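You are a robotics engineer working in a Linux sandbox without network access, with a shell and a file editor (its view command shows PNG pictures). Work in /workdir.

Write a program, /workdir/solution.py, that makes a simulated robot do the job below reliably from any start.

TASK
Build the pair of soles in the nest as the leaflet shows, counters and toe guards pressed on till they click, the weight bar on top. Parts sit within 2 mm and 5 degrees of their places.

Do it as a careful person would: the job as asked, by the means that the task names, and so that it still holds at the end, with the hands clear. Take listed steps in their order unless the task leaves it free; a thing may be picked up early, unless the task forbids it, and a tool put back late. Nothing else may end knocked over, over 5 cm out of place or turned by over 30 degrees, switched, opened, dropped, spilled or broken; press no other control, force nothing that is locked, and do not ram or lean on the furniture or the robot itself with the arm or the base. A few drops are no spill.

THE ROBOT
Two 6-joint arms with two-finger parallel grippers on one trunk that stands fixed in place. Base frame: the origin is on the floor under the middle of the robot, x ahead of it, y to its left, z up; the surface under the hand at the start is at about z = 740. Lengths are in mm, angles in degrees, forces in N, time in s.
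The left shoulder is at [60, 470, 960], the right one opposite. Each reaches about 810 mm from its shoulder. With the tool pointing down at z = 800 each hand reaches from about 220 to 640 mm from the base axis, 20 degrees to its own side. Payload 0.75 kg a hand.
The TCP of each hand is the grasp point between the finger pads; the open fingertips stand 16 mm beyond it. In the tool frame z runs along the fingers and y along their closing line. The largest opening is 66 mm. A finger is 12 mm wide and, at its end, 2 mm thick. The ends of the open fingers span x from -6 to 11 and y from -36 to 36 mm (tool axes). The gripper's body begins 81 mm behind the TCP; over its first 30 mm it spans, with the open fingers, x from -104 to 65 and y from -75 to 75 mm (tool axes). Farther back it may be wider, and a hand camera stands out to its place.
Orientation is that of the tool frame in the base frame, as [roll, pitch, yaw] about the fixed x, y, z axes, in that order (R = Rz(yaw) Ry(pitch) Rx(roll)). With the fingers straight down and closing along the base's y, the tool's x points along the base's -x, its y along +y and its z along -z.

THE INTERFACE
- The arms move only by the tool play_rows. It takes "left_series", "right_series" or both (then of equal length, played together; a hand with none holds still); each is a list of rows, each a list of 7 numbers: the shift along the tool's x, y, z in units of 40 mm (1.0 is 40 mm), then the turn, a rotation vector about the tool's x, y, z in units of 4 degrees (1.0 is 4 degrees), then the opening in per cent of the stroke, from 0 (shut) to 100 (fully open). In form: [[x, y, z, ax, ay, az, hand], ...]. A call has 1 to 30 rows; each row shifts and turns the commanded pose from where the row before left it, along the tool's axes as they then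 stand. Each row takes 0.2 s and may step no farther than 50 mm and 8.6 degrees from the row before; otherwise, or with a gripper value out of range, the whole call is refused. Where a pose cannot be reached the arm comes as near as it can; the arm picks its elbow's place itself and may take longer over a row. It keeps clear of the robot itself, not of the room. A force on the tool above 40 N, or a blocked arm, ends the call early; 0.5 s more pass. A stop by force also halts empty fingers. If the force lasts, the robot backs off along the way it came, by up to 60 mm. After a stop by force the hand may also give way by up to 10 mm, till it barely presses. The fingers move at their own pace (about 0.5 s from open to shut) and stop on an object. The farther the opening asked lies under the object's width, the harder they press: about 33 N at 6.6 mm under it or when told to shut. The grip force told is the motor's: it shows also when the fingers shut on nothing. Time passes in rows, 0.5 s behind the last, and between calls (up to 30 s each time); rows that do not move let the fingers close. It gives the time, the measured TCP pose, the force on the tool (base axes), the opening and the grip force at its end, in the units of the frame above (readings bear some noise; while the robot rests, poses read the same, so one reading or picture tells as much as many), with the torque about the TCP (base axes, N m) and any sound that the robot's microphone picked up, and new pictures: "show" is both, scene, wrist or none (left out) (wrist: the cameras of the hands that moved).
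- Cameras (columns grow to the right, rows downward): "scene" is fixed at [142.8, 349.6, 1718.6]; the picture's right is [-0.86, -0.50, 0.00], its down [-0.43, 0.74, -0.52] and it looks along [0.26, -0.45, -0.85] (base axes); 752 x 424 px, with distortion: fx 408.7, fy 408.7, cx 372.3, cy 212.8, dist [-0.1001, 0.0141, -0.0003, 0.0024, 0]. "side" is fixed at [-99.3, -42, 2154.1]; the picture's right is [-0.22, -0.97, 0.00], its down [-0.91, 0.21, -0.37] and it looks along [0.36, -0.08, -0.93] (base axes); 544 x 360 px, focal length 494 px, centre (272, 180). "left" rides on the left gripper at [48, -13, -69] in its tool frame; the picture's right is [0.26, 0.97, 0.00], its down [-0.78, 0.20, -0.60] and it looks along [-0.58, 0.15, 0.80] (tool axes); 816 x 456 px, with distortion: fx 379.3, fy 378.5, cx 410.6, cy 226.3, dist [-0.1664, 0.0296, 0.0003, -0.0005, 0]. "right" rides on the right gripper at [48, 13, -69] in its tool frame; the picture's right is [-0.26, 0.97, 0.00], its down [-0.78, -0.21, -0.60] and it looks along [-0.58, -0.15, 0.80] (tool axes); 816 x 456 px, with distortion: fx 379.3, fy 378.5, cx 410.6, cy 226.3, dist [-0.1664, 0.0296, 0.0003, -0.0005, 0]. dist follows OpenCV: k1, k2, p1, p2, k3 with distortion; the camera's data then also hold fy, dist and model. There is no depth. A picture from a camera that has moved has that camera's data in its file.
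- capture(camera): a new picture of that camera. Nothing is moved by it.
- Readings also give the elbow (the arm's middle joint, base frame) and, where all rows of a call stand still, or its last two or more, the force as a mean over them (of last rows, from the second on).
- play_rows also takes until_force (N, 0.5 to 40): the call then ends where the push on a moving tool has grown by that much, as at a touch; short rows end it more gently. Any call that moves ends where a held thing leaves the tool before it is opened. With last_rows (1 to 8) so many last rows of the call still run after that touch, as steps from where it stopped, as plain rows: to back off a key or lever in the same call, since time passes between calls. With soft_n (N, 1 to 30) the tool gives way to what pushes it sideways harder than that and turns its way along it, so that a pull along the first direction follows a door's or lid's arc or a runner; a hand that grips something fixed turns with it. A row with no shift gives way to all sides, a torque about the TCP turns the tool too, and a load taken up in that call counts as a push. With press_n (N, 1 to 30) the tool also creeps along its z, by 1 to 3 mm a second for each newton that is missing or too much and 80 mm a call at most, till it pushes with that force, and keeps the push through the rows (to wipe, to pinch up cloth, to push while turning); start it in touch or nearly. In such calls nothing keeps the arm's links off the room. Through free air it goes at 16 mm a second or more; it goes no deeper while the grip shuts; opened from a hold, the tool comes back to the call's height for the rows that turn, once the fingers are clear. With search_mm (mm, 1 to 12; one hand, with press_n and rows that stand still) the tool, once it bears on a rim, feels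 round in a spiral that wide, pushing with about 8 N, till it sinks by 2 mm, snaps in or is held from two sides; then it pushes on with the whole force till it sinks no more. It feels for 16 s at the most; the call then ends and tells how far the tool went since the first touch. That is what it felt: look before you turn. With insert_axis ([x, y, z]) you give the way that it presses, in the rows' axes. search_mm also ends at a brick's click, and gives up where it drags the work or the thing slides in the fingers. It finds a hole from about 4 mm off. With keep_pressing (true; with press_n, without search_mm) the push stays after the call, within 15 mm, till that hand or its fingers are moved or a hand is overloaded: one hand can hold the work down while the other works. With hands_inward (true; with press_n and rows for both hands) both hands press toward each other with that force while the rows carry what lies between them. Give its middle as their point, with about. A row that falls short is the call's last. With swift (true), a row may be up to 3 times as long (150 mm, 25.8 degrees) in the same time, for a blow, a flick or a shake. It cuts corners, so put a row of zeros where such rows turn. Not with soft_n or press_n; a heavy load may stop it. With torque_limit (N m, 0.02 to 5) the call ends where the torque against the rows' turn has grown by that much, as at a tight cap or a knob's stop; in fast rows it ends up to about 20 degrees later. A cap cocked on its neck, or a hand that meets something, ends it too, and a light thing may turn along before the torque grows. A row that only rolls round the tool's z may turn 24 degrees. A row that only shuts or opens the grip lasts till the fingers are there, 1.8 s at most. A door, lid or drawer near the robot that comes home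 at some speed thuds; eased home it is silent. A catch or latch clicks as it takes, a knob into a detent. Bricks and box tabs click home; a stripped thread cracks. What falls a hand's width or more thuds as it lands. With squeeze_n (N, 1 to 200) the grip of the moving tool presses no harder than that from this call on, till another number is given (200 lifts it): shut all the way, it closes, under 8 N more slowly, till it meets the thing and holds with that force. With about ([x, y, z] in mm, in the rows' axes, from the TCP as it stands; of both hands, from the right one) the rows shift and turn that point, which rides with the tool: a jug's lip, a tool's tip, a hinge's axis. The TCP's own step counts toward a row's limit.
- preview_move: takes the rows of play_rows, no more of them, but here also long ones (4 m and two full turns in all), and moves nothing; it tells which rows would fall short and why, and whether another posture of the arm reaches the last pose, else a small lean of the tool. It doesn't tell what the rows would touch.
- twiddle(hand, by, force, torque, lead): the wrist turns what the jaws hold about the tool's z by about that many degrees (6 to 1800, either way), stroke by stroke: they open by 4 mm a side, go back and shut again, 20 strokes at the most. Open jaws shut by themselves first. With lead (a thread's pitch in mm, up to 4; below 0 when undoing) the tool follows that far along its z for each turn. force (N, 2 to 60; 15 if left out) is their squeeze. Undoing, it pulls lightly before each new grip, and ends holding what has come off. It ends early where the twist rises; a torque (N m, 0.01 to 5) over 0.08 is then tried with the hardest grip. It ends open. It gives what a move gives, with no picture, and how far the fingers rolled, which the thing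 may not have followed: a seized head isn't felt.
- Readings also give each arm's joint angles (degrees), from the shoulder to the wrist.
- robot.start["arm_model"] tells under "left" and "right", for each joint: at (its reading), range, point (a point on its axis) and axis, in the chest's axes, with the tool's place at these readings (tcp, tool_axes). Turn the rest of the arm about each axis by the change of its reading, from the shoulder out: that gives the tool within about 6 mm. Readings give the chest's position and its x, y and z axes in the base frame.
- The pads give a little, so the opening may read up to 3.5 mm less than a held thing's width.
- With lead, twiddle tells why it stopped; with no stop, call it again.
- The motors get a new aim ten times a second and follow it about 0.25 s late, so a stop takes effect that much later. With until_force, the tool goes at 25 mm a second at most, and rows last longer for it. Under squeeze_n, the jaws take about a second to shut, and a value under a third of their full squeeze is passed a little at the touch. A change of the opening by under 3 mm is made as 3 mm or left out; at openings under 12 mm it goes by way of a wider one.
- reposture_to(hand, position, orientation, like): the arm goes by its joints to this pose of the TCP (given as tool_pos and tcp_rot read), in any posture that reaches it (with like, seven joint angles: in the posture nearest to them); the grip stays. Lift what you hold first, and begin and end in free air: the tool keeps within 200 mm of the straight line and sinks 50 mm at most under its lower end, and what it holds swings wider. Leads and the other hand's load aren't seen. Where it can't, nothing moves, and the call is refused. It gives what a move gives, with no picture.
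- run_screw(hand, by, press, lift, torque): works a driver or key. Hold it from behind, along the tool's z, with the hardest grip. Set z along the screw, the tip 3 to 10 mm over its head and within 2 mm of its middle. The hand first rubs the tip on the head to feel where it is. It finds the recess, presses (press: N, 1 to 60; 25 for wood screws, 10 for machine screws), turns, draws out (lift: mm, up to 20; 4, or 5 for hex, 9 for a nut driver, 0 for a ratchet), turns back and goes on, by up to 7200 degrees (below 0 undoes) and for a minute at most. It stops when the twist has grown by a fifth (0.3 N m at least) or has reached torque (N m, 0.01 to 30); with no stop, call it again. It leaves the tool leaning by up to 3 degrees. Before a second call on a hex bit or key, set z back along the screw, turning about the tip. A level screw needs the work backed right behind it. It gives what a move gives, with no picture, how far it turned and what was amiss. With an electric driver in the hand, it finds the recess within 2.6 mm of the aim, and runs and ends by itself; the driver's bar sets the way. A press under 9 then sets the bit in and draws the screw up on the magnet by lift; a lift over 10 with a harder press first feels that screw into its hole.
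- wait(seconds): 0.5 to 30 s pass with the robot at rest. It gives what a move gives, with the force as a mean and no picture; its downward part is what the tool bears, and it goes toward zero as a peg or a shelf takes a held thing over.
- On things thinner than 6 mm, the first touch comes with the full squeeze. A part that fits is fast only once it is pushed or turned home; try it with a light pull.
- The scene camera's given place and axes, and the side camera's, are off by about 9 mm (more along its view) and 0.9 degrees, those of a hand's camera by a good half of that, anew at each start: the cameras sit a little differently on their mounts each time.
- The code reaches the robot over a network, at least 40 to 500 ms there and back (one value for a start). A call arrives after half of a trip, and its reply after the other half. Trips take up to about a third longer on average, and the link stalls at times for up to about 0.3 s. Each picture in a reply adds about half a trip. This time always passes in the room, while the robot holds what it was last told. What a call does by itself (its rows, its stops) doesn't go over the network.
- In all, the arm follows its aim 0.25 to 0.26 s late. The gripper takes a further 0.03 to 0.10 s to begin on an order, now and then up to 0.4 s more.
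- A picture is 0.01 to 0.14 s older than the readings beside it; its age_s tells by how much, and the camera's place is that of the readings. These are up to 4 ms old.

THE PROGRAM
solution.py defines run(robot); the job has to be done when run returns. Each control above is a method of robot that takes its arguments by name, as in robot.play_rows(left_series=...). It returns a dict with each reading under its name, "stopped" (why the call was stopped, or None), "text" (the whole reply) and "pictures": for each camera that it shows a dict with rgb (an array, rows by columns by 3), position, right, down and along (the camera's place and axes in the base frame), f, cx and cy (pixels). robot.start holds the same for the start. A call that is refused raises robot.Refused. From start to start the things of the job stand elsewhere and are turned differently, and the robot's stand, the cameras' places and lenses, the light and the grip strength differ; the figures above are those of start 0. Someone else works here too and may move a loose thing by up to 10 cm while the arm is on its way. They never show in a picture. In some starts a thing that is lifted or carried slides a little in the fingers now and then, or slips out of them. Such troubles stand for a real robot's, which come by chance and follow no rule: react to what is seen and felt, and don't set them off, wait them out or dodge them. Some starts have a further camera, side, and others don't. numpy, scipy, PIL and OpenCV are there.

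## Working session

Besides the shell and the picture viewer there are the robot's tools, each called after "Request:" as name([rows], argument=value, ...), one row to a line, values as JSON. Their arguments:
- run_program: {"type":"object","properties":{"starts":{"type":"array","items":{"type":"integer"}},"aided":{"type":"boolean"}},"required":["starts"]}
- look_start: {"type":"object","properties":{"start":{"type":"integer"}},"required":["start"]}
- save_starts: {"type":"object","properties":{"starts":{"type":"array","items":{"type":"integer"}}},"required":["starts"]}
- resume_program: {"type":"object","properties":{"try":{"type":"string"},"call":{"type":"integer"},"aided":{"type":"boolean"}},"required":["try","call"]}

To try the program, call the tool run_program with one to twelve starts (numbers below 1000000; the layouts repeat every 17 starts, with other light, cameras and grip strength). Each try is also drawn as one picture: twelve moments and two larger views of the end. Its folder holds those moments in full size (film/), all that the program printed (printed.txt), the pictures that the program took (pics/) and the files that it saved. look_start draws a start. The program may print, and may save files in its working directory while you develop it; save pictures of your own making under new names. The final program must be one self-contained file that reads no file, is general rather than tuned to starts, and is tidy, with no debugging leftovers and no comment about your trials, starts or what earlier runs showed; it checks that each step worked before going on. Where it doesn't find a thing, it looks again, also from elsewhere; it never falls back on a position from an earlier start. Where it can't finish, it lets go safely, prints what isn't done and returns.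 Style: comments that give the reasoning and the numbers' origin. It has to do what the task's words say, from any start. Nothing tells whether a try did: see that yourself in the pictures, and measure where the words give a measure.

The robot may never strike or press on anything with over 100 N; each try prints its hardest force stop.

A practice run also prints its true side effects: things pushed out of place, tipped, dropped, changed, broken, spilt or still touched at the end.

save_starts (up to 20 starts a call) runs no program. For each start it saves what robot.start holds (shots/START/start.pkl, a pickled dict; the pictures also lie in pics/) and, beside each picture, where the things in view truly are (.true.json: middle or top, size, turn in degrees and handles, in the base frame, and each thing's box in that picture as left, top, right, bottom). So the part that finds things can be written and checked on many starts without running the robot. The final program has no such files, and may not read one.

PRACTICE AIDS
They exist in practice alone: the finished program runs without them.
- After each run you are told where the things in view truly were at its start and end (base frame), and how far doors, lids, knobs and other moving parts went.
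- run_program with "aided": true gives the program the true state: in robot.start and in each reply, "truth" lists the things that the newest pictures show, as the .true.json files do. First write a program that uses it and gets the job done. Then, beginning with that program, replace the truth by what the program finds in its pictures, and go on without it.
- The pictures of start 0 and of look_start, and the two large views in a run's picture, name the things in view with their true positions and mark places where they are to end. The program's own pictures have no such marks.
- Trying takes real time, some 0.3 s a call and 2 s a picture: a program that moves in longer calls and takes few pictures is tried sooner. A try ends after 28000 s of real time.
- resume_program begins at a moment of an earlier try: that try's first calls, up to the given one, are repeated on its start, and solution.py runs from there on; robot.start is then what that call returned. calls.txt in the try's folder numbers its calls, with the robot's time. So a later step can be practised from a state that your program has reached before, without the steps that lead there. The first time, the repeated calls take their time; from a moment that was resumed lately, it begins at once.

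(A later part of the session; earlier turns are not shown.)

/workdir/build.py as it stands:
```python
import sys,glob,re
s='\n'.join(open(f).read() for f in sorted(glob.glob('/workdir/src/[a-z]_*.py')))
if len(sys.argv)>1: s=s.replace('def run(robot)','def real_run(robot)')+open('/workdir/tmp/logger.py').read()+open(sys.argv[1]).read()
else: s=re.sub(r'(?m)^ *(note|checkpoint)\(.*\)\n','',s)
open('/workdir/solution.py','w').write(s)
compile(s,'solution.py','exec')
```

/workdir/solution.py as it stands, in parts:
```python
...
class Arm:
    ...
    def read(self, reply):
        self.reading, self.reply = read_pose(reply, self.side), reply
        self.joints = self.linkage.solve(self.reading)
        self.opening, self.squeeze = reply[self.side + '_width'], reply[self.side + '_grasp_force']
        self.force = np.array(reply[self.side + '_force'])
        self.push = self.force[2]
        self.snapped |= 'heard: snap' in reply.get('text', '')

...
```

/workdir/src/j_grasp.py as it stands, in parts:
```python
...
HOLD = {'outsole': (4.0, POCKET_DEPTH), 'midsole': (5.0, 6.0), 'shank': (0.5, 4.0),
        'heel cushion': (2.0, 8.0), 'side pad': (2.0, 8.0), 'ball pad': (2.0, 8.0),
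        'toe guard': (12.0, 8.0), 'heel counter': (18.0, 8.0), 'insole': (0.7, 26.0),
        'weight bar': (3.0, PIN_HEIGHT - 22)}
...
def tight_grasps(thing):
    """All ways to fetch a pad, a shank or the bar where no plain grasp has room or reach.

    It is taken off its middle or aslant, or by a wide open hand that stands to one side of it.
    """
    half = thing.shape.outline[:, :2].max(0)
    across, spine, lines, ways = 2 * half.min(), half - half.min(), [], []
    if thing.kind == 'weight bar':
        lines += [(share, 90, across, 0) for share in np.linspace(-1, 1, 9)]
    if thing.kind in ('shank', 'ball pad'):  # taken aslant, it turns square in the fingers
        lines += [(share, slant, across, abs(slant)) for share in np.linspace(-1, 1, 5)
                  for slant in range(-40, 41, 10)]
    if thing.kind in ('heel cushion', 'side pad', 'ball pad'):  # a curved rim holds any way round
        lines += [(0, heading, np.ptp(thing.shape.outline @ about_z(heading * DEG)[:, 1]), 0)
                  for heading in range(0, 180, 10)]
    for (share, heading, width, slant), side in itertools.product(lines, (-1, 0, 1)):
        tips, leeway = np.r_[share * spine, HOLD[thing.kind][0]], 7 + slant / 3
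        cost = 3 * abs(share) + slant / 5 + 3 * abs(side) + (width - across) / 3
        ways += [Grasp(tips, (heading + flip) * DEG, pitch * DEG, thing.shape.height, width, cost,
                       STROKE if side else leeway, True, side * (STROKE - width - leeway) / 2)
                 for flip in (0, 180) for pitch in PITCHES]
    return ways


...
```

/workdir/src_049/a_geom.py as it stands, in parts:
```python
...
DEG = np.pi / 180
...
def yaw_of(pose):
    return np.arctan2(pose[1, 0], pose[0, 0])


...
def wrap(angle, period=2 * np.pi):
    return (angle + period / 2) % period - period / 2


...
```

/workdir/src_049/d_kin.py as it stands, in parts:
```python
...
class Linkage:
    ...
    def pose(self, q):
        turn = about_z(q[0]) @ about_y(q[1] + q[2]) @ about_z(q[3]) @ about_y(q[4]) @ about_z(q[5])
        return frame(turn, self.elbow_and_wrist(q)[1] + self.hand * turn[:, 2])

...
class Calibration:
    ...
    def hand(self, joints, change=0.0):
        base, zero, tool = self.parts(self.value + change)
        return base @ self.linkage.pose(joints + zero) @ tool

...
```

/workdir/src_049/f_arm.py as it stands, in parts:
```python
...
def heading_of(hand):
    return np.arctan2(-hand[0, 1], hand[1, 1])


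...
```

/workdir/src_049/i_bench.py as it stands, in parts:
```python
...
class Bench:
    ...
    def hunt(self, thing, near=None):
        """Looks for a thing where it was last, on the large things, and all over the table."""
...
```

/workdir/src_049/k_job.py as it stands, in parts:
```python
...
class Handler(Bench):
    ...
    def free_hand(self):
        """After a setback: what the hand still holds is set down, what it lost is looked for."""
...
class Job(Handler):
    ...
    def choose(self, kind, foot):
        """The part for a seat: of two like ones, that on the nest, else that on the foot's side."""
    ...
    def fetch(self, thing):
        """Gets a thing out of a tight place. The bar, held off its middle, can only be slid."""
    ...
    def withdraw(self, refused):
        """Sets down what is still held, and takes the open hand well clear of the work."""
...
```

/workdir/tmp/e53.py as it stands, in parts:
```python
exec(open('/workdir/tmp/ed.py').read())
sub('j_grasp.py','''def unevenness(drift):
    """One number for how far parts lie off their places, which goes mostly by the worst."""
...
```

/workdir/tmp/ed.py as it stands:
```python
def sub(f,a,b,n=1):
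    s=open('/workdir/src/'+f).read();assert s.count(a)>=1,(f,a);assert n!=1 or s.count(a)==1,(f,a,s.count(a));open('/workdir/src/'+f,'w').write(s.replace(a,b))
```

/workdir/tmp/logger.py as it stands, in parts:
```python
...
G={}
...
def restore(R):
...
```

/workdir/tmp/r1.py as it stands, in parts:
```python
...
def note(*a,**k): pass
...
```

```bash
cd /workdir && cat > tmp/x16.py <<'E'
def main(robot):
    job=G['job']=restore(robot)
    plain=tight_grasps
    def attempt(t,keep):
        globals()['tight_grasps']=lambda th:[g for g in plain(th) if keep(g)]
        try:
            job.free_hand();job.fetch(t);p=t.pose
            note('entered',t.name,p[:3,3],yaw_of(p)/DEG)
            job.hunt(t,p[:3,3]);note('FOUND',t.name,t in job.map.things and (t.pose[:3,3],yaw_of(t.pose)/DEG))
        except Setback as e: note('SETBACK',e)
        globals()['tight_grasps']=plain
    B=job.choose('ball pad','left')
    slant=lambda g:abs(wrap(heading_of(g.hand),np.pi))/DEG
    attempt(B,lambda g:not g.aside and abs(slant(g)-70)<2 and g.width>22 and abs(g.hand[2,0])>.65)
    attempt(B,lambda g:not g.aside and abs(slant(g)-50)<2 and g.width>22 and abs(g.hand[2,0])>.3)
    attempt(B,lambda g:not g.aside and abs(slant(g)-30)<2 and g.width>22)
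    attempt(B,lambda g:g.aside and abs(slant(g)-60)<2 and g.width>22)
    job.withdraw(robot.Refused)
E
python build.py tmp/x16.py
```

```text
(no output)
```

Request:
resume_program(try="039_start49", call=159)

```text
start 49: the program ran to its end; ended at 630 s after 44 calls; force stops 0; side effects: none; picture: runs/051_start49/film.png
truly, at the start (base frame, mm): left outsole middle [360.0, 116.0, 745.0], turned -94.0 degrees; left midsole middle [293.0, 215.0, 747.0], turned -90.0 degrees; heel cushion middle [480.0, 339.0, 744.0], turned -153.0 degrees; ball pad middle [551.0, 341.0, 744.0], turned 47.0 degrees; side pad middle [610.0, 213.0, 744.0], turned -52.0 degrees; shank middle [442.0, 74.0, 750.0], turned -149.0 degrees; left insole middle [285.0, 328.0, 752.0], turned -82.0 degrees; right outsole middle [298.0, -316.0, 745.0], turned -102.0 degrees; right midsole middle [298.0, -428.0, 747.0], turned -88.0 degrees; heel cushion middle [593.0, -364.0, 744.0], turned -48.0 degrees; ball pad middle [586.0, -519.0, 744.0], turned 43.0 degrees; side pad middle [621.0, -463.0, 744.0], turned -105.0 degrees; shank middle [409.0, -191.0, 754.0], turned 66.0 degrees; right insole middle [276.0, -518.0, 752.0], turned -90.0 degrees; weight bar middle [470.0, -105.0, 746.0], turned -90.0 degrees; left heel counter middle [533.0, 167.0, 757.0], turned -172.0 degrees
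truly, at the end (base frame, mm): left outsole middle [320.0, -55.0, 753.0], turned -90.0 degrees; left midsole middle [320.0, -55.0, 759.0], turned -90.0 degrees; heel cushion middle [480.0, 339.0, 744.0], turned -153.0 degrees; ball pad middle [556.0, 340.0, 744.0], turned -52.0 degrees; side pad middle [610.0, 213.0, 744.0], turned -52.0 degrees; shank middle [398.0, 279.0, 742.0], turned 179.0 degrees; left insole middle [285.0, 328.0, 752.0], turned -82.0 degrees; right outsole middle [320.0, -156.0, 753.0], turned -90.0 degrees; right midsole middle [320.0, -156.0, 759.0], turned -90.0 degrees; heel cushion middle [593.0, -364.0, 744.0], turned -48.0 degrees; ball pad middle [586.0, -519.0, 744.0], turned 43.0 degrees; side pad middle [621.0, -463.0, 744.0], turned -105.0 degrees; shank middle [421.0, -282.0, 742.0], turned 45.0 degrees; right insole middle [276.0, -518.0, 752.0], turned -90.0 degrees; weight bar middle [470.0, -105.0, 746.0], turned -90.0 degrees; left heel counter middle [533.0, 167.0, 757.0], turned -172.0 degrees
```

```bash
cd /workdir && cat runs/051_start49/out.txt
```

```text
restoring ['/workdir/runs/039_start49/ck/0159_488.5.pkl'] /workdir/runs/051_start49
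 159   488  fetch ball pad [551.56 341.28 739.99] left 8.92 0.0 [ 1.57  4.31 19.58] -110.0 -42.0
 161   498  view (24, 24) [ 0.36 -0.35 -0.03 -0.   -0.    0.04] [551.54 341.78 739.96]
 162   500  view (28, 28) [-0.09 -0.06 -0.04 -0.   -0.   -0.61] [551.64 341.77 739.92]
 162   500    servo [1.43 1.11] 2.07 0.6 0.52
 163   502    servo [1.39 0.61] 1.72 0.97 0.24
 164   504    servo [0.99 0.55] 1.26 1.31 0.18
 165   506    servo [-0.3   1.06] 1.11 1.88 0.1
 167   511  grip 0.0 34.54 7.2 [-1.15  0.31  0.24] 1.5
 167   511 SETBACK the fingers did not find it
 168   513  fetch ball pad [551.64 341.77 739.92] left 4.23 0.0 [ 0.84 -1.   19.94] 130.0 -20.0
 170   525  view (1, 40) [-0.23 -0.3  -0.    0.    0.    0.  ] [552.01 341.83 739.92]
 173   538   hunt ball pad 3 [571.7  344.42 740.02] 0
 173   538 SETBACK it is not where it was
 173   538  fetch ball pad [571.7  344.42 740.02] left 1.78 0.0 [-0.5  -0.29 19.23] -150.0 -10.0
 174   543  view (40, 40) [-0.13  0.05 -0.01  0.   -0.   -0.27] [571.82 344.35 740.  ]
 175   546  view (40, 40) [-0.08 -0.29 -0.02  0.   -0.    0.53] [571.96 344.61 739.98]
 175   546    servo [0.69 2.29] 2.48 -0.7 0.06
 176   548    servo [-0.    1.03] 1.11 -0.34 0.12
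 177   550    servo [-0.39 -0.37] 0.69 -0.48 0.34
 179   554    dip 0.41 0.2
 180   556  grip 22.4 25.59 14.8 [ 0.58 -1.16  0.75] 0.1
 185   569 entered ball pad [539.22 338.2  740.  ] 44.69
 188   581   hunt ball pad 3 [538.38 337.78 740.03] 0
 188   581 FOUND ball pad (array([538.38, 337.78, 740.03]), np.float64(51.403516023694515))
 188   581  fetch ball pad [538.38 337.78 740.03] left 6.97 -13.05 [12.55 -4.36 18.  ] 60.0 0.0
 189   589  view (40, 40) [ 0.14 -0.1  -0.   -0.   -0.    0.12] [538.55 337.83 740.03]
 190   592  view (40, 40) [ 0.08 -0.06 -0.01 -0.   -0.    0.48] [538.64 337.85 740.01]
 190   592    servo [1.48 0.99] 1.86 -1.16 0.07
 191   594    servo [-0.06  0.35] 0.55 -1.24 0.39
 193   600  grip 19.9 32.9 15.3 [ 1.36 -1.7   0.89] -0.8
 197   610    dip -0.11 0.6
 199   613 entered ball pad [550.49 334.01 740.  ] 0.06
 202   625   hunt ball pad 3 [555.86 341.23 740.02] 0
 202   625 FOUND ball pad (array([555.86, 341.23, 740.02]), np.float64(37.43386298676985))
cpu 7.054106471000001 sim 630.0
```

```bash
cd /workdir && python - <<'E'
exec(open('/workdir/tmp/ed.py').read())
sub('j_grasp.py', '''    if thing.kind in ('heel cushion', 'side pad', 'ball pad'):  # a curved rim holds any way round
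''', '''    if thing.kind in ('heel cushion', 'side pad', 'ball pad'):  # a curved rim, any way round
''')
sub('j_grasp.py', '''    for (share, heading, width, slant), side in itertools.product(lines, (-1, 0, 1)):
        tips, leeway = np.r_[share * spine, HOLD[thing.kind][0]], 7 + slant / 3
''', '''    # An oval meets the fingers up to 7.5 mm off their middle; low down, leaning ones are wider.
    z = 0.5 if thing.kind == 'ball pad' else HOLD[thing.kind][0]
    for (share, heading, width, slant), side in itertools.product(lines, (-1, 0, 1)):
        tips, leeway = np.r_[share * spine, z], 7 + slant / 3
''')
sub('j_grasp.py', "# An oval meets the fingers up to 7.5 mm off their middle; low down, leaning ones are wider.",
    "# An oval meets the fingers up to 7.5 mm off their middle, so leaning ones have to reach low.")
E
python tmp/r1.py | tail -1; python build.py; python tmp/lint.py; diff tmp/solution_049.py solution.py; cp solution.py tmp/solution_052.py; cp -r src src_052; md5sum solution.py
```

```text
20.19917421951217 left 34.53602253180389 41.53602253180389 0.0 -42.00000000000002 -47.0 0.7536742687225342
[]
1909,1921c1909,1924
<     width, spine, ways = 2 * half.min(), half - half.min(), []
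<     if period_of(thing.kind) < 1:
<         lines = [(0, heading, 0) for heading in range(0, 180, 10)]
<     elif thing.kind == 'weight bar':
<         lines = [(share, 90, 0) for share in np.linspace(-1, 1, 9)]
<     else:
<         lines = [(share, slant, abs(slant)) for share in np.linspace(-1, 1, 5)
<                  for slant in range(-40, 41, 10) if not thing.foot]
<     for (share, heading, slant), side in itertools.product(lines, (-1, 0, 1)):
<         tips, leeway = np.r_[share * spine, HOLD[thing.kind][0]], 7 + slant / 3
<         ways += [Grasp(tips, (heading + flip) * DEG, pitch * DEG, thing.shape.height, width,
<                        3 * abs(share) + slant / 5 + 3 * abs(side), STROKE if side else leeway, True,
<                        side * (STROKE - width - leeway) / 2)
---
>     across, spine, lines, ways = 2 * half.min(), half - half.min(), [], []
>     if thing.kind == 'weight bar':
>         lines += [(share, 90, across, 0) for share in np.linspace(-1, 1, 9)]
>     if thing.kind in ('shank', 'ball pad'):  # taken aslant, it turns square in the fingers
>         lines += [(share, slant, across, abs(slant)) for share in np.linspace(-1, 1, 5)
>                   for slant in range(-40, 41, 10)]
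>     if thing.kind in ('heel cushion', 'side pad', 'ball pad'):  # a curved rim, any way round
>         lines += [(0, heading, np.ptp(thing.shape.outline @ about_z(heading * DEG)[:, 1]), 0)
>                   for heading in range(0, 180, 10)]
>     # An oval meets the fingers up to 7.5 mm off their middle, so leaning ones have to reach low.
>     z = 0.5 if thing.kind == 'ball pad' else HOLD[thing.kind][0]
>     for (share, heading, width, slant), side in itertools.product(lines, (-1, 0, 1)):
>         tips, leeway = np.r_[share * spine, z], 7 + slant / 3
>         cost = 3 * abs(share) + slant / 5 + 3 * abs(side) + (width - across) / 3
>         ways += [Grasp(tips, (heading + flip) * DEG, pitch * DEG, thing.shape.height, width, cost,
>                        STROKE if side else leeway, True, side * (STROKE - width - leeway) / 2)
1f720ed861bcbfe142b0500a64185606  solution.py
```

Request:
run_program(starts=[98,110,111,112,113,114,115,116,117,118,119,120])

```text
start 98: the program ran to its end; ended at 1285 s after 551 calls; force stops 0; side effects: none; picture: runs/052_start98/film.png
truly, at the start (base frame, mm): left outsole middle [312.0, 206.0, 745.0], turned -91.0 degrees; left midsole middle [274.0, 304.0, 747.0], turned -93.0 degrees; heel cushion middle [568.0, 429.0, 744.0], turned 113.0 degrees; ball pad middle [633.0, 297.0, 744.0], turned 149.0 degrees; side pad middle [519.0, 183.0, 744.0], turned -62.0 degrees; shank middle [523.0, 279.0, 742.0], turned -120.0 degrees; left insole middle [262.0, 440.0, 752.0], turned -92.0 degrees; right outsole middle [268.0, -211.0, 745.0], turned -89.0 degrees; right midsole middle [281.0, -313.0, 747.0], turned -85.0 degrees; heel cushion middle [593.0, -257.0, 744.0], turned -174.0 degrees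; ball pad middle [439.0, -313.0, 744.0], turned 43.0 degrees; side pad middle [563.0, -442.0, 744.0], turned -55.0 degrees; shank middle [579.0, -318.0, 742.0], turned 62.0 degrees; right insole middle [288.0, -414.0, 752.0], turned -91.0 degrees; weight bar middle [470.0, -5.0, 746.0], turned -90.0 degrees; left heel counter middle [430.0, 373.0, 757.0], turned 169.0 degrees
truly, at the end (base frame, mm): left outsole middle [320.0, 45.0, 753.0], turned -90.0 degrees; left midsole middle [320.0, 45.0, 759.0], turned -90.0 degrees; heel cushion middle [252.0, 45.0, 762.0], turned 84.0 degrees; ball pad middle [371.0, 30.0, 762.0], turned 89.0 degrees; side pad middle [361.0, 61.0, 762.0], turned -61.0 degrees; shank middle [306.0, 49.0, 764.0], turned -90.0 degrees; left insole middle [319.0, 46.0, 768.0], turned -90.0 degrees; right outsole middle [320.0, -55.0, 753.0], turned -90.0 degrees; right midsole middle [320.0, -55.0, 759.0], turned -90.0 degrees; heel cushion middle [252.0, -54.0, 762.0], turned -22.0 degrees; ball pad middle [371.0, -40.0, 762.0], turned 89.0 degrees; side pad middle [362.0, -71.0, 762.0], turned -50.0 degrees; shank middle [307.0, -59.0, 764.0], turned 90.0 degrees; right insole middle [320.0, -55.0, 768.0], turned -90.0 degrees; weight bar middle [320.0, -5.0, 776.0], turned -90.0 degrees; left heel counter middle [250.0, 45.0, 775.0], turned -91.0 degrees
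Both soles are built, with the weight bar on top.

start 110: the program ran to its end; ended at 1242 s after 575 calls; force stops 0; side effects: none; picture: runs/052_start110/film.png
truly, at the start (base frame, mm): left outsole middle [322.0, 162.0, 745.0], turned -85.0 degrees; left midsole middle [272.0, 275.0, 747.0], turned -88.0 degrees; heel cushion middle [539.0, 152.0, 744.0], turned -48.0 degrees; ball pad middle [426.0, 456.0, 744.0], turned 22.0 degrees; side pad middle [665.0, 281.0, 744.0], turned -5.0 degrees; shank middle [358.0, 64.0, 754.0], turned -173.0 degrees; left insole middle [293.0, 363.0, 752.0], turned -90.0 degrees; right outsole middle [307.0, -285.0, 745.0], turned -89.0 degrees; right midsole middle [277.0, -384.0, 747.0], turned -88.0 degrees; heel cushion middle [670.0, -318.0, 744.0], turned -7.0 degrees; ball pad middle [564.0, -306.0, 744.0], turned 62.0 degrees; side pad middle [517.0, -255.0, 744.0], turned -101.0 degrees; shank middle [434.0, -483.0, 742.0], turned 159.0 degrees; right insole middle [293.0, -473.0, 752.0], turned -89.0 degrees; weight bar middle [476.0, -37.0, 746.0], turned -83.0 degrees; left heel counter middle [580.0, 247.0, 757.0], turned 140.0 degrees
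truly, at the end (base frame, mm): left outsole middle [320.0, -4.0, 753.0], turned -90.0 degrees; left midsole middle [320.0, -4.0, 759.0], turned -90.0 degrees; heel cushion middle [253.0, -4.0, 762.0], turned -138.0 degrees; ball pad middle [371.0, -21.0, 762.0], turned 90.0 degrees; shank middle [308.0, -1.0, 764.0], turned 89.0 degrees; left insole middle [321.0, -3.0, 768.0], turned -90.0 degrees; right outsole middle [320.0, -105.0, 753.0], turned -90.0 degrees; right midsole middle [321.0, -105.0, 759.0], turned -90.0 degrees; heel cushion middle [252.0, -105.0, 762.0], turned 83.0 degrees; ball pad middle [371.0, -89.0, 762.0], turned 90.0 degrees; side pad middle [363.0, -120.0, 762.0], turned -101.0 degrees; shank middle [308.0, -109.0, 764.0], turned 91.0 degrees; right insole middle [320.0, -105.0, 768.0], turned -90.0 degrees; weight bar middle [320.0, -54.0, 776.0], turned -90.0 degrees; left heel counter middle [250.0, -4.0, 775.0], turned -91.0 degrees; left toe guard middle [401.0, -4.0, 769.0], turned -91.0 degrees
Both soles are built, with the weight bar on top.

start 111: the program ran to its end; ended at 1515 s after 645 calls; force stops 0; side effects: none; picture: runs/052_start111/film.png
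truly, at the start (base frame, mm): left outsole middle [281.0, 50.0, 745.0], turned -85.0 degrees; left midsole middle [265.0, 168.0, 747.0], turned -93.0 degrees; heel cushion middle [696.0, 138.0, 744.0], turned 33.0 degrees; ball pad middle [451.0, 235.0, 744.0], turned 175.0 degrees; side pad middle [425.0, 179.0, 744.0], turned 112.0 degrees; shank middle [603.0, 209.0, 742.0], turned -172.0 degrees; left insole middle [283.0, 283.0, 752.0], turned -86.0 degrees; right outsole middle [287.0, -373.0, 745.0], turned -87.0 degrees; right midsole middle [353.0, -478.0, 747.0], turned -92.0 degrees; heel cushion middle [575.0, -489.0, 744.0], turned -135.0 degrees; ball pad middle [620.0, -567.0, 744.0], turned 122.0 degrees; side pad middle [427.0, -579.0, 744.0], turned 156.0 degrees; shank middle [425.0, -364.0, 742.0], turned -47.0 degrees; right insole middle [298.0, -575.0, 752.0], turned -88.0 degrees; weight bar middle [467.0, -176.0, 746.0], turned -92.0 degrees; left heel counter middle [476.0, 72.0, 757.0], turned -135.0 degrees
truly, at the end (base frame, mm): left outsole middle [321.0, -105.0, 753.0], turned -89.0 degrees; left midsole middle [320.0, -105.0, 759.0], turned -90.0 degrees; heel cushion middle [252.0, -105.0, 762.0], turned 91.0 degrees; ball pad middle [370.0, -121.0, 762.0], turned 90.0 degrees; side pad middle [361.0, -88.0, 762.0], turned 113.0 degrees; shank middle [307.0, -100.0, 764.0], turned 90.0 degrees; left insole middle [320.0, -105.0, 768.0], turned -90.0 degrees; right outsole middle [320.0, -205.0, 753.0], turned -90.0 degrees; right midsole middle [320.0, -205.0, 759.0], turned -90.0 degrees; heel cushion middle [251.0, -206.0, 762.0], turned -135.0 degrees; ball pad middle [370.0, -188.0, 762.0], turned 91.0 degrees; side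 pad middle [361.0, -221.0, 762.0], turned 156.0 degrees; shank middle [306.0, -210.0, 764.0], turned -90.0 degrees; right insole middle [319.0, -205.0, 768.0], turned -90.0 degrees; weight bar middle [320.0, -155.0, 776.0], turned -90.0 degrees; left heel counter middle [251.0, -106.0, 775.0], turned -89.0 degrees
Both soles are built, with the weight bar on top.

start 112: the program ran to its end; ended at 1307 s after 621 calls; force stops 0; side effects: none; picture: runs/052_start112/film.png
truly, at the start (base frame, mm): left outsole middle [326.0, 53.0, 745.0], turned -85.0 degrees; left midsole middle [359.0, 170.0, 747.0], turned -88.0 degrees; heel cushion middle [548.0, -127.0, 744.0], turned -97.0 degrees; ball pad middle [560.0, 94.0, 744.0], turned 28.0 degrees; side pad middle [505.0, 111.0, 744.0], turned -91.0 degrees; shank middle [623.0, 99.0, 742.0], turned 74.0 degrees; left insole middle [321.0, 259.0, 752.0], turned -90.0 degrees; right outsole middle [294.0, -377.0, 745.0], turned -90.0 degrees; right midsole middle [294.0, -479.0, 747.0], turned -91.0 degrees; heel cushion middle [430.0, -410.0, 744.0], turned -120.0 degrees; ball pad middle [542.0, -334.0, 744.0], turned 103.0 degrees; side pad middle [446.0, -514.0, 744.0], turned 28.0 degrees; shank middle [469.0, -461.0, 742.0], turned 90.0 degrees; right insole middle [294.0, -566.0, 752.0], turned -91.0 degrees; weight bar middle [468.0, -141.0, 746.0], turned -89.0 degrees; left heel counter middle [598.0, 176.0, 757.0], turned 116.0 degrees
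truly, at the end (base frame, mm): left outsole middle [320.0, -105.0, 753.0], turned -89.0 degrees; left midsole middle [320.0, -105.0, 759.0], turned -89.0 degrees; heel cushion middle [252.0, -105.0, 762.0], turned 50.0 degrees; ball pad middle [371.0, -120.0, 762.0], turned -88.0 degrees; side pad middle [362.0, -88.0, 762.0], turned -151.0 degrees; shank middle [307.0, -101.0, 764.0], turned -90.0 degrees; left insole middle [320.0, -105.0, 768.0], turned -90.0 degrees; right outsole middle [320.0, -205.0, 753.0], turned -90.0 degrees; right midsole middle [320.0, -205.0, 759.0], turned -90.0 degrees; heel cushion middle [252.0, -204.0, 762.0], turned -121.0 degrees; ball pad middle [371.0, -189.0, 762.0], turned 89.0 degrees; side pad middle [362.0, -221.0, 762.0], turned 19.0 degrees; shank middle [307.0, -209.0, 764.0], turned 89.0 degrees; right insole middle [319.0, -205.0, 768.0], turned -90.0 degrees; weight bar middle [320.0, -155.0, 776.0], turned -90.0 degrees; left heel counter middle [251.0, -105.0, 775.0], turned -90.0 degrees
Both soles are built, with the weight bar on top.

start 113: the program ran to its end; ended at 581 s after 217 calls; force stops 0; side effects: none; picture: runs/052_start113/film.png
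truly, at the start (base frame, mm): left outsole middle [295.0, 163.0, 745.0], turned -84.0 degrees; left midsole middle [277.0, 270.0, 747.0], turned -89.0 degrees; heel cushion middle [659.0, 229.0, 744.0], turned -93.0 degrees; ball pad middle [441.0, 214.0, 744.0], turned 122.0 degrees; side pad middle [550.0, 421.0, 744.0], turned -135.0 degrees; shank middle [636.0, 282.0, 742.0], turned -127.0 degrees; left insole middle [287.0, 365.0, 752.0], turned -91.0 degrees; right outsole middle [277.0, -262.0, 745.0], turned -96.0 degrees; right midsole middle [270.0, -380.0, 747.0], turned -90.0 degrees; heel cushion middle [576.0, -464.0, 744.0], turned -143.0 degrees; ball pad middle [660.0, -330.0, 744.0], turned -77.0 degrees; side pad middle [553.0, -352.0, 744.0], turned 150.0 degrees; shank middle [440.0, -202.0, 742.0], turned -99.0 degrees; right insole middle [311.0, -470.0, 752.0], turned -88.0 degrees; weight bar middle [470.0, -55.0, 746.0], turned -90.0 degrees; left heel counter middle [514.0, 197.0, 757.0], turned -82.0 degrees
truly, at the end (base frame, mm): left outsole middle [320.0, -4.0, 753.0], turned -90.0 degrees; left midsole middle [320.0, -4.0, 759.0], turned -90.0 degrees; heel cushion middle [741.0, 197.0, 744.0], turned -105.0 degrees; ball pad middle [441.0, 214.0, 744.0], turned 122.0 degrees; side pad middle [550.0, 421.0, 744.0], turned -135.0 degrees; shank middle [307.0, 0.0, 764.0], turned -90.0 degrees; left insole middle [287.0, 365.0, 752.0], turned -91.0 degrees; right outsole middle [320.0, -105.0, 753.0], turned -89.0 degrees; right midsole middle [320.0, -106.0, 759.0], turned -89.0 degrees; heel cushion middle [576.0, -464.0, 744.0], turned -143.0 degrees; ball pad middle [660.0, -330.0, 744.0], turned -77.0 degrees; side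 pad middle [553.0, -352.0, 744.0], turned 150.0 degrees; shank middle [307.0, -110.0, 764.0], turned -89.0 degrees; right insole middle [311.0, -470.0, 752.0], turned -88.0 degrees; weight bar middle [470.0, -55.0, 746.0], turned -90.0 degrees; left heel counter middle [514.0, 197.0, 757.0], turned -82.0 degrees
Not done: left heel cushion, right heel cushion, left side pad, right side pad, left ball pad, right ball pad, left toe guard, right toe guard, left heel counter, right heel counter, left insole, right insole, weight bar (no arm can take the heel cushion).

start 114: the program ran to its end; ended at 1247 s after 533 calls; force stops 0; side effects: none; picture: runs/052_start114/film.png
truly, at the start (base frame, mm): left outsole middle [335.0, 266.0, 745.0], turned -87.0 degrees; left midsole middle [359.0, 368.0, 747.0], turned -92.0 degrees; heel cushion middle [681.0, 433.0, 744.0], turned 143.0 degrees; ball pad middle [568.0, 473.0, 744.0], turned 94.0 degrees; side pad middle [507.0, 378.0, 744.0], turned -159.0 degrees; shank middle [614.0, 309.0, 742.0], turned -71.0 degrees; left insole middle [316.0, 492.0, 752.0], turned -85.0 degrees; right outsole middle [343.0, -170.0, 745.0], turned -90.0 degrees; right midsole middle [355.0, -284.0, 747.0], turned -93.0 degrees; heel cushion middle [593.0, -110.0, 744.0], turned 133.0 degrees; ball pad middle [500.0, -334.0, 744.0], turned -16.0 degrees; side pad middle [477.0, -151.0, 744.0], turned 48.0 degrees; shank middle [350.0, -111.0, 742.0], turned -133.0 degrees; right insole middle [368.0, -379.0, 752.0], turned -90.0 degrees; weight bar middle [520.0, 45.0, 746.0], turned -90.0 degrees; left heel counter middle [519.0, 247.0, 757.0], turned -157.0 degrees
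truly, at the end (base frame, mm): left outsole middle [370.0, 95.0, 753.0], turned -90.0 degrees; left midsole middle [370.0, 95.0, 759.0], turned -90.0 degrees; heel cushion middle [301.0, 94.0, 762.0], turned 143.0 degrees; ball pad middle [420.0, 80.0, 762.0], turned 92.0 degrees; shank middle [357.0, 99.0, 764.0], turned -90.0 degrees; left insole middle [370.0, 95.0, 768.0], turned -90.0 degrees; right outsole middle [371.0, -5.0, 753.0], turned -90.0 degrees; right midsole middle [371.0, -5.0, 759.0], turned -90.0 degrees; heel cushion middle [302.0, -5.0, 762.0], turned 104.0 degrees; ball pad middle [421.0, 12.0, 762.0], turned -89.0 degrees; shank middle [357.0, -9.0, 764.0], turned -90.0 degrees; right insole middle [370.0, -6.0, 768.0], turned -91.0 degrees; weight bar middle [370.0, 45.0, 776.0], turned -90.0 degrees; left heel counter middle [300.0, 95.0, 775.0], turned -91.0 degrees; left toe guard middle [451.0, 95.0, 769.0], turned -90.0 degrees; right heel counter middle [302.0, -5.0, 775.0], turned -87.0 degrees
Both soles are built, with the weight bar on top.

start 115: the program ran to its end; ended at 1162 s after 545 calls; force stops 0; side effects: none; picture: runs/052_start115/film.png
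truly, at the start (base frame, mm): left outsole middle [312.0, 206.0, 745.0], turned -91.0 degrees; left midsole middle [274.0, 304.0, 747.0], turned -93.0 degrees; heel cushion middle [568.0, 430.0, 744.0], turned 113.0 degrees; ball pad middle [633.0, 297.0, 744.0], turned 149.0 degrees; side pad middle [519.0, 183.0, 744.0], turned -62.0 degrees; shank middle [523.0, 279.0, 742.0], turned -120.0 degrees; left insole middle [262.0, 440.0, 752.0], turned -92.0 degrees; right outsole middle [268.0, -211.0, 745.0], turned -89.0 degrees; right midsole middle [281.0, -312.0, 747.0], turned -85.0 degrees; heel cushion middle [594.0, -257.0, 744.0], turned -174.0 degrees; ball pad middle [440.0, -313.0, 744.0], turned 43.0 degrees; side pad middle [563.0, -441.0, 744.0], turned -55.0 degrees; shank middle [579.0, -318.0, 742.0], turned 62.0 degrees; right insole middle [288.0, -414.0, 752.0], turned -91.0 degrees; weight bar middle [470.0, -5.0, 746.0], turned -90.0 degrees; left heel counter middle [430.0, 373.0, 757.0], turned 169.0 degrees
truly, at the end (base frame, mm): left outsole middle [320.0, 45.0, 753.0], turned -90.0 degrees; left midsole middle [320.0, 46.0, 759.0], turned -90.0 degrees; heel cushion middle [252.0, 45.0, 762.0], turned 114.0 degrees; ball pad middle [371.0, 30.0, 762.0], turned 90.0 degrees; side pad middle [361.0, 61.0, 762.0], turned -61.0 degrees; shank middle [307.0, 49.0, 764.0], turned -90.0 degrees; left insole middle [319.0, 45.0, 768.0], turned -90.0 degrees; right outsole middle [320.0, -55.0, 753.0], turned -90.0 degrees; right midsole middle [320.0, -54.0, 759.0], turned -90.0 degrees; heel cushion middle [252.0, -54.0, 762.0], turned -83.0 degrees; ball pad middle [370.0, -37.0, 762.0], turned 90.0 degrees; side pad middle [361.0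, -69.0, 762.0], turned -55.0 degrees; shank middle [307.0, -58.0, 764.0], turned 90.0 degrees; right insole middle [320.0, -55.0, 768.0], turned -90.0 degrees; weight bar middle [320.0, -4.0, 776.0], turned -90.0 degrees; left heel counter middle [251.0, 45.0, 775.0], turned -90.0 degrees
Both soles are built, with the weight bar on top.

start 116: the program ran to its end; ended at 1633 s after 594 calls; force stops 0; side effects: none; picture: runs/052_start116/film.png
truly, at the start (base frame, mm): left outsole middle [284.0, 22.0, 745.0], turned -91.0 degrees; left midsole middle [291.0, 122.0, 747.0], turned -94.0 degrees; heel cushion middle [561.0, 235.0, 744.0], turned 139.0 degrees; ball pad middle [528.0, -50.0, 744.0], turned 54.0 degrees; side pad middle [261.0, 324.0, 744.0], turned 68.0 degrees; shank middle [436.0, 186.0, 742.0], turned 149.0 degrees; left insole middle [293.0, 213.0, 752.0], turned -90.0 degrees; right outsole middle [310.0, -406.0, 745.0], turned -84.0 degrees; right midsole middle [309.0, -521.0, 747.0], turned -85.0 degrees; heel cushion middle [510.0, -306.0, 744.0], turned 90.0 degrees; ball pad middle [594.0, -559.0, 744.0], turned 28.0 degrees; side pad middle [456.0, -523.0, 744.0], turned 28.0 degrees; shank middle [350.0, -302.0, 754.0], turned 50.0 degrees; right insole middle [293.0, -623.0, 752.0], turned -90.0 degrees; weight bar middle [464.0, -164.0, 746.0], turned -90.0 degrees; left heel counter middle [482.0, 69.0, 757.0], turned 22.0 degrees
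truly, at the end (base frame, mm): left outsole middle [320.0, -155.0, 753.0], turned -90.0 degrees; left midsole middle [320.0, -154.0, 759.0], turned -90.0 degrees; heel cushion middle [251.0, -155.0, 762.0], turned 139.0 degrees; ball pad middle [371.0, -170.0, 762.0], turned 91.0 degrees; side pad middle [362.0, -139.0, 762.0], turned -142.0 degrees; shank middle [306.0, -150.0, 764.0], turned 91.0 degrees; left insole middle [320.0, -155.0, 768.0], turned -90.0 degrees; right outsole middle [321.0, -255.0, 753.0], turned -90.0 degrees; right midsole middle [321.0, -255.0, 759.0], turned -90.0 degrees; heel cushion middle [252.0, -255.0, 762.0], turned 89.0 degrees; ball pad middle [371.0, -239.0, 762.0], turned 90.0 degrees; side pad middle [362.0, -271.0, 762.0], turned 28.0 degrees; shank middle [307.0, -259.0, 764.0], turned -88.0 degrees; right insole middle [320.0, -255.0, 768.0], turned -90.0 degrees; weight bar middle [320.0, -205.0, 776.0], turned -90.0 degrees; left heel counter middle [251.0, -155.0, 775.0], turned -90.0 degrees
Both soles are built, with the weight bar on top.

start 117: the program ran to its end; ended at 2622 s after 1579 calls; force stops 0; side effects: none; picture: runs/052_start117/film.png
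truly, at the start (base frame, mm): left outsole middle [360.0, 116.0, 745.0], turned -94.0 degrees; left midsole middle [293.0, 215.0, 747.0], turned -90.0 degrees; heel cushion middle [480.0, 339.0, 744.0], turned -153.0 degrees; ball pad middle [551.0, 341.0, 744.0], turned 47.0 degrees; side pad middle [609.0, 214.0, 744.0], turned -52.0 degrees; shank middle [442.0, 74.0, 750.0], turned -149.0 degrees; left insole middle [285.0, 328.0, 752.0], turned -82.0 degrees; right outsole middle [298.0, -316.0, 745.0], turned -102.0 degrees; right midsole middle [299.0, -428.0, 747.0], turned -88.0 degrees; heel cushion middle [593.0, -364.0, 744.0], turned -48.0 degrees; ball pad middle [586.0, -519.0, 744.0], turned 43.0 degrees; side pad middle [621.0, -462.0, 744.0], turned -105.0 degrees; shank middle [409.0, -191.0, 754.0], turned 66.0 degrees; right insole middle [276.0, -518.0, 752.0], turned -90.0 degrees; weight bar middle [470.0, -105.0, 746.0], turned -90.0 degrees; left heel counter middle [533.0, 167.0, 757.0], turned -172.0 degrees
truly, at the end (base frame, mm): left outsole middle [467.0, 12.0, 757.0], turned 120.0 degrees; left midsole middle [466.0, 12.0, 763.0], turned 120.0 degrees; heel cushion middle [524.0, 48.0, 771.0], turned 77.0 degrees; ball pad middle [414.0, 0.0, 770.0], turned 123.0 degrees; side pad middle [438.0, -23.0, 766.0], turned 151.0 degrees; shank middle [480.0, 16.0, 768.0], turned -60.0 degrees; left insole middle [285.0, 328.0, 752.0], turned -82.0 degrees; right outsole middle [321.0, -155.0, 753.0], turned -89.0 degrees; right midsole middle [321.0, -155.0, 759.0], turned -89.0 degrees; heel cushion middle [253.0, -156.0, 762.0], turned 74.0 degrees; ball pad middle [372.0, -138.0, 762.0], turned 91.0 degrees; side pad middle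 [363.0, -170.0, 762.0], turned -105.0 degrees; shank middle [308.0, -159.0, 764.0], turned 90.0 degrees; right insole middle [276.0, -518.0, 752.0], turned -90.0 degrees; weight bar middle [470.0, -105.0, 746.0], turned -90.0 degrees; left heel counter middle [258.0, -280.0, 757.0], turned -94.0 degrees
Not done: left heel counter, right heel counter, left insole, right insole, weight bar (it does not go in).

start 118: the program ran to its end; ended at 1294 s after 540 calls; force stops 0; side effects: none; picture: runs/052_start118/film.png
truly, at the start (base frame, mm): left outsole middle [374.0, 259.0, 745.0], turned -85.0 degrees; left midsole middle [338.0, 358.0, 747.0], turned -89.0 degrees; heel cushion middle [585.0, 540.0, 744.0], turned 62.0 degrees; ball pad middle [528.0, 263.0, 744.0], turned 144.0 degrees; side pad middle [573.0, 313.0, 744.0], turned 68.0 degrees; shank middle [462.0, 187.0, 742.0], turned -90.0 degrees; left insole middle [394.0, 448.0, 752.0], turned -89.0 degrees; right outsole middle [363.0, -157.0, 745.0], turned -83.0 degrees; right midsole middle [385.0, -278.0, 747.0], turned -85.0 degrees; heel cushion middle [553.0, -392.0, 744.0], turned 158.0 degrees; ball pad middle [619.0, -265.0, 744.0], turned 63.0 degrees; side pad middle [648.0, -323.0, 744.0], turned -171.0 degrees; shank middle [651.0, -253.0, 742.0], turned -17.0 degrees; right insole middle [324.0, -375.0, 752.0], turned -91.0 degrees; weight bar middle [520.0, 45.0, 746.0], turned -90.0 degrees; left heel counter middle [660.0, 304.0, 757.0], turned -141.0 degrees
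truly, at the end (base frame, mm): left outsole middle [370.0, 95.0, 753.0], turned -90.0 degrees; left midsole middle [370.0, 95.0, 759.0], turned -90.0 degrees; heel cushion middle [301.0, 94.0, 762.0], turned 62.0 degrees; ball pad middle [421.0, 79.0, 762.0], turned 90.0 degrees; shank middle [356.0, 99.0, 764.0], turned -90.0 degrees; left insole middle [369.0, 95.0, 768.0], turned -90.0 degrees; right outsole middle [370.0, -5.0, 753.0], turned -90.0 degrees; right midsole middle [370.0, -5.0, 759.0], turned -90.0 degrees; heel cushion middle [301.0, -5.0, 762.0], turned 158.0 degrees; ball pad middle [420.0, 11.0, 762.0], turned 91.0 degrees; side pad middle [412.0, -21.0, 762.0], turned -172.0 degrees; shank middle [357.0, -10.0, 764.0], turned -89.0 degrees; right insole middle [369.0, -4.0, 768.0], turned -90.0 degrees; weight bar middle [370.0, 45.0, 776.0], turned -90.0 degrees; left heel counter middle [301.0, 95.0, 775.0], turned -91.0 degrees; left toe guard middle [451.0, 95.0, 769.0], turned -89.0 degrees
Both soles are built, with the weight bar on top.

start 119: the program ran to its end; ended at 1435 s after 568 calls; force stops 0; side effects: none; picture: runs/052_start119/film.png
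truly, at the start (base frame, mm): left outsole middle [332.0, 20.0, 745.0], turned -86.0 degrees; left midsole middle [360.0, 123.0, 747.0], turned -88.0 degrees; heel cushion middle [560.0, 46.0, 744.0], turned -98.0 degrees; ball pad middle [312.0, 287.0, 744.0], turned -50.0 degrees; side pad middle [523.0, 235.0, 744.0], turned -115.0 degrees; shank middle [449.0, -81.0, 754.0], turned -1.0 degrees; left insole middle [343.0, 214.0, 752.0], turned -90.0 degrees; right outsole middle [354.0, -416.0, 745.0], turned -93.0 degrees; right midsole middle [322.0, -526.0, 747.0], turned -87.0 degrees; heel cushion middle [527.0, -377.0, 744.0], turned -45.0 degrees; ball pad middle [468.0, -517.0, 744.0], turned -106.0 degrees; side pad middle [568.0, -501.0, 744.0], turned -72.0 degrees; shank middle [466.0, -517.0, 750.0], turned 92.0 degrees; right insole middle [344.0, -623.0, 752.0], turned -90.0 degrees; weight bar middle [520.0, -205.0, 746.0], turned -90.0 degrees; left heel counter middle [639.0, 33.0, 757.0], turned 40.0 degrees
truly, at the end (base frame, mm): left outsole middle [370.0, -155.0, 753.0], turned -89.0 degrees; left midsole middle [370.0, -154.0, 759.0], turned -90.0 degrees; heel cushion middle [301.0, -155.0, 762.0], turned -129.0 degrees; ball pad middle [420.0, -170.0, 762.0], turned -89.0 degrees; side pad middle [412.0, -139.0, 762.0], turned -115.0 degrees; shank middle [357.0, -150.0, 764.0], turned 91.0 degrees; left insole middle [370.0, -154.0, 768.0], turned -90.0 degrees; right outsole middle [370.0, -255.0, 753.0], turned -90.0 degrees; right midsole middle [370.0, -255.0, 759.0], turned -90.0 degrees; heel cushion middle [301.0, -256.0, 762.0], turned -46.0 degrees; side pad middle [411.0, -271.0, 762.0], turned -72.0 degrees; shank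 middle [357.0, -259.0, 764.0], turned 91.0 degrees; right insole middle [370.0, -255.0, 768.0], turned -90.0 degrees; weight bar middle [370.0, -205.0, 776.0], turned -90.0 degrees; left heel counter middle [301.0, -155.0, 775.0], turned -90.0 degrees; left toe guard middle [451.0, -153.0, 769.0], turned -90.0 degrees
Both soles are built, with the weight bar on top.

start 120: the program ran to its end; ended at 1140 s after 494 calls; force stops 0; side effects: none; picture: runs/052_start120/film.png
truly, at the start (base frame, mm): left outsole middle [294.0, 102.0, 745.0], turned -85.0 degrees; left midsole middle [289.0, 203.0, 747.0], turned -89.0 degrees; heel cushion middle [285.0, 405.0, 744.0], turned 44.0 degrees; ball pad middle [405.0, 412.0, 744.0], turned 168.0 degrees; side pad middle [564.0, 300.0, 744.0], turned 109.0 degrees; shank middle [680.0, 179.0, 742.0], turned 97.0 degrees; left insole middle [307.0, 301.0, 752.0], turned -92.0 degrees; right outsole middle [341.0, -307.0, 745.0], turned -96.0 degrees; right midsole middle [283.0, -419.0, 747.0], turned -92.0 degrees; heel cushion middle [524.0, -215.0, 744.0], turned 38.0 degrees; ball pad middle [614.0, -384.0, 744.0], turned 32.0 degrees; side pad middle [438.0, -426.0, 744.0], turned -95.0 degrees; shank middle [504.0, -482.0, 744.0], turned -14.0 degrees; right insole middle [280.0, -525.0, 752.0], turned -89.0 degrees; weight bar middle [467.0, -85.0, 746.0], turned -90.0 degrees; left heel counter middle [499.0, 370.0, 757.0], turned 121.0 degrees
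truly, at the end (base frame, mm): left outsole middle [320.0, -55.0, 753.0], turned -90.0 degrees; left midsole middle [319.0, -55.0, 759.0], turned -90.0 degrees; heel cushion middle [252.0, -55.0, 762.0], turned 136.0 degrees; ball pad middle [370.0, -71.0, 762.0], turned -91.0 degrees; side pad middle [361.0, -38.0, 762.0], turned 110.0 degrees; shank middle [306.0, -51.0, 764.0], turned 90.0 degrees; left insole middle [320.0, -54.0, 768.0], turned -90.0 degrees; right outsole middle [320.0, -155.0, 753.0], turned -90.0 degrees; right midsole middle [320.0, -155.0, 759.0], turned -90.0 degrees; shank middle [307.0, -159.0, 764.0], turned -90.0 degrees; right insole middle [320.0, -155.0, 768.0], turned -90.0 degrees; weight bar middle [320.0, -105.0, 776.0], turned -90.0 degrees; left heel counter middle [250.0, -55.0, 775.0], turned -90.0 degrees; left toe guard middle [401.0, -54.0, 769.0], turned -90.0 degrees; right heel counter middle [251.0, -154.0, 775.0], turned -91.0 degrees; right toe guard middle [401.0, -155.0, 769.0], turned -90.0 degrees
Both soles are built, with the weight bar on top.
```

```bash
cd /workdir && ls runs/052_start117/film && ls runs/052_start117/pics | wc -l && sed -n '380,620p' runs/052_start117/calls.txt | awk '{printf "%s:%s%s ", $1,$2,($4=="play_rows"?"":$4)}'; ls -ld --time-style=full-iso runs/052_start*/film.png | awk '{print $7,$9}'
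```

```text
00_0s.png
01_48s.png
02_124s.png
03_284s.png
04_437s.png
05_671s.png
06_923s.png
07_1201s.png
08_1482s.png
09_1824s.png
10_2240s.png
11_2622s.png
734
380:950.4 381:951.8 382:953.1 383:953.2capture 384:954.9 385:956.0 386:957.2 387:958.9 388:960.1 389:961.2 390:962.4 391:963.4 392:964.3 393:965.3 394:966.2 395:967.2 396:968.4 397:971.6 398:976.4 399:980.8 400:985.1 401:987.2 402:989.6 403:990.6 404:991.7 405:998.3 406:1002.3 407:1004.7 408:1006.0 409:1007.4 410:1007.4capture 411:1009.1 412:1010.3 413:1011.6 414:1013.2 415:1014.2 416:1015.2 417:1016.1 418:1017.1 419:1018.0 420:1019.0 421:1020.0 422:1020.9 423:1023.1 424:1025.5 425:1026.9 426:1028.3 427:1028.3capture 428:1029.9 429:1031.3 430:1032.7 431:1033.7 432:1034.6 433:1035.6 434:1036.5 435:1037.5 436:1038.5 437:1039.4 438:1041.6 439:1044.0 440:1045.4 441:1046.7 442:1048.1 443:1049.5 444:1050.8 445:1050.9capture 446:1052.7 447:1052.7capture 448:1054.4 449:1055.5 450:1056.9 451:1058.3 452:1059.3 453:1060.2 454:1061.2 455:1062.1 456:1064.2 457:1066.6 458:1068.6 459:1070.5 460:1072.5 461:1073.9 462:1075.2 463:1075.3capture 464:1077.1 465:1077.2capture 466:1079.2 467:1080.4 468:1081.5 469:1083.2 470:1084.1 471:1085.1 472:1086.1 473:1086.8 474:1087.6 475:1094.7 476:1096.0 477:1097.2 478:1098.4 479:1099.5 480:1100.8 481:1102.0 482:1104.8 483:1107.3 484:1109.8 485:1110.8 486:1111.9 487:1117.9 488:1120.4 489:1122.3 490:1122.4capture 491:1124.0 492:1125.2 493:1126.3 494:1128.0 495:1128.9 496:1129.9 497:1130.8 498:1131.8 499:1132.8 500:1133.7 501:1134.7 502:1135.7 503:1137.8 504:1140.2 505:1141.6 506:1141.7capture 507:1143.3 508:1144.7 509:1146.3 510:1147.2 511:1148.2 512:1149.2 513:1150.1 514:1151.1 515:1152.0 516:1153.0 517:1154.0 518:1156.2 519:1158.6 520:1158.7capture 521:1160.3 522:1161.5 523:1162.6 524:1163.8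 525:1165.4 526:1166.4 527:1167.3 528:1168.4 529:1169.4 530:1170.3 531:1171.3 532:1172.3 533:1173.2 534:1175.4 535:1177.9 536:1179.2 537:1180.6 538:1180.7capture 539:1182.3 540:1183.5 541:1184.6 542:1186.3 543:1187.2 544:1188.2 545:1189.1 546:1190.1 547:1190.9 548:1191.6 549:1199.0 550:1199.8 551:1201.4 552:1202.5 553:1203.7 554:1204.8 555:1206.0 556:1207.2 557:1208.1 558:1209.3 559:1213.6 560:1219.0 561:1221.3 562:1223.7 563:1225.6 564:1227.8 565:1228.8 566:1229.9 567:1236.5 568:1238.9 569:1241.3 570:1242.7 571:1244.0 572:1244.1capture 573:1245.7 574:1246.9 575:1248.2 576:1249.6 577:1250.6 578:1251.5 579:1252.5 580:1253.5 581:1254.4 582:1255.4 583:1256.4 584:1258.5 585:1261.0 586:1262.3 587:1263.7 588:1263.7capture 589:1265.6 590:1265.6capture 591:1267.3 592:1268.4 593:1269.8 594:1271.4 595:1272.4 596:1273.3 597:1274.3 598:1275.3 599:1276.2 600:1277.2 601:1278.2 602:1279.1 603:1281.3 604:1283.8 605:1285.1 606:1286.5 607:1286.5capture 608:1288.3 609:1289.7 610:1291.1 611:1291.1capture 612:1292.8 613:1293.9 614:1295.3 615:1297.2 616:1298.1 617:1299.1 618:1300.0 619:1301.0 620:1302.0 00:00:00.000000000 runs/052_start110/film.png
00:00:00.000000000 runs/052_start111/film.png
00:00:00.000000000 runs/052_start112/film.png
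00:00:00.000000000 runs/052_start113/film.png
00:00:00.000000000 runs/052_start114/film.png
00:00:00.000000000 runs/052_start115/film.png
00:00:00.000000000 runs/052_start116/film.png
00:00:00.000000000 runs/052_start117/film.png
00:00:00.000000000 runs/052_start118/film.png
00:00:00.000000000 runs/052_start119/film.png
00:00:00.000000000 runs/052_start120/film.png
00:00:00.000000000 runs/052_start98/film.png
```

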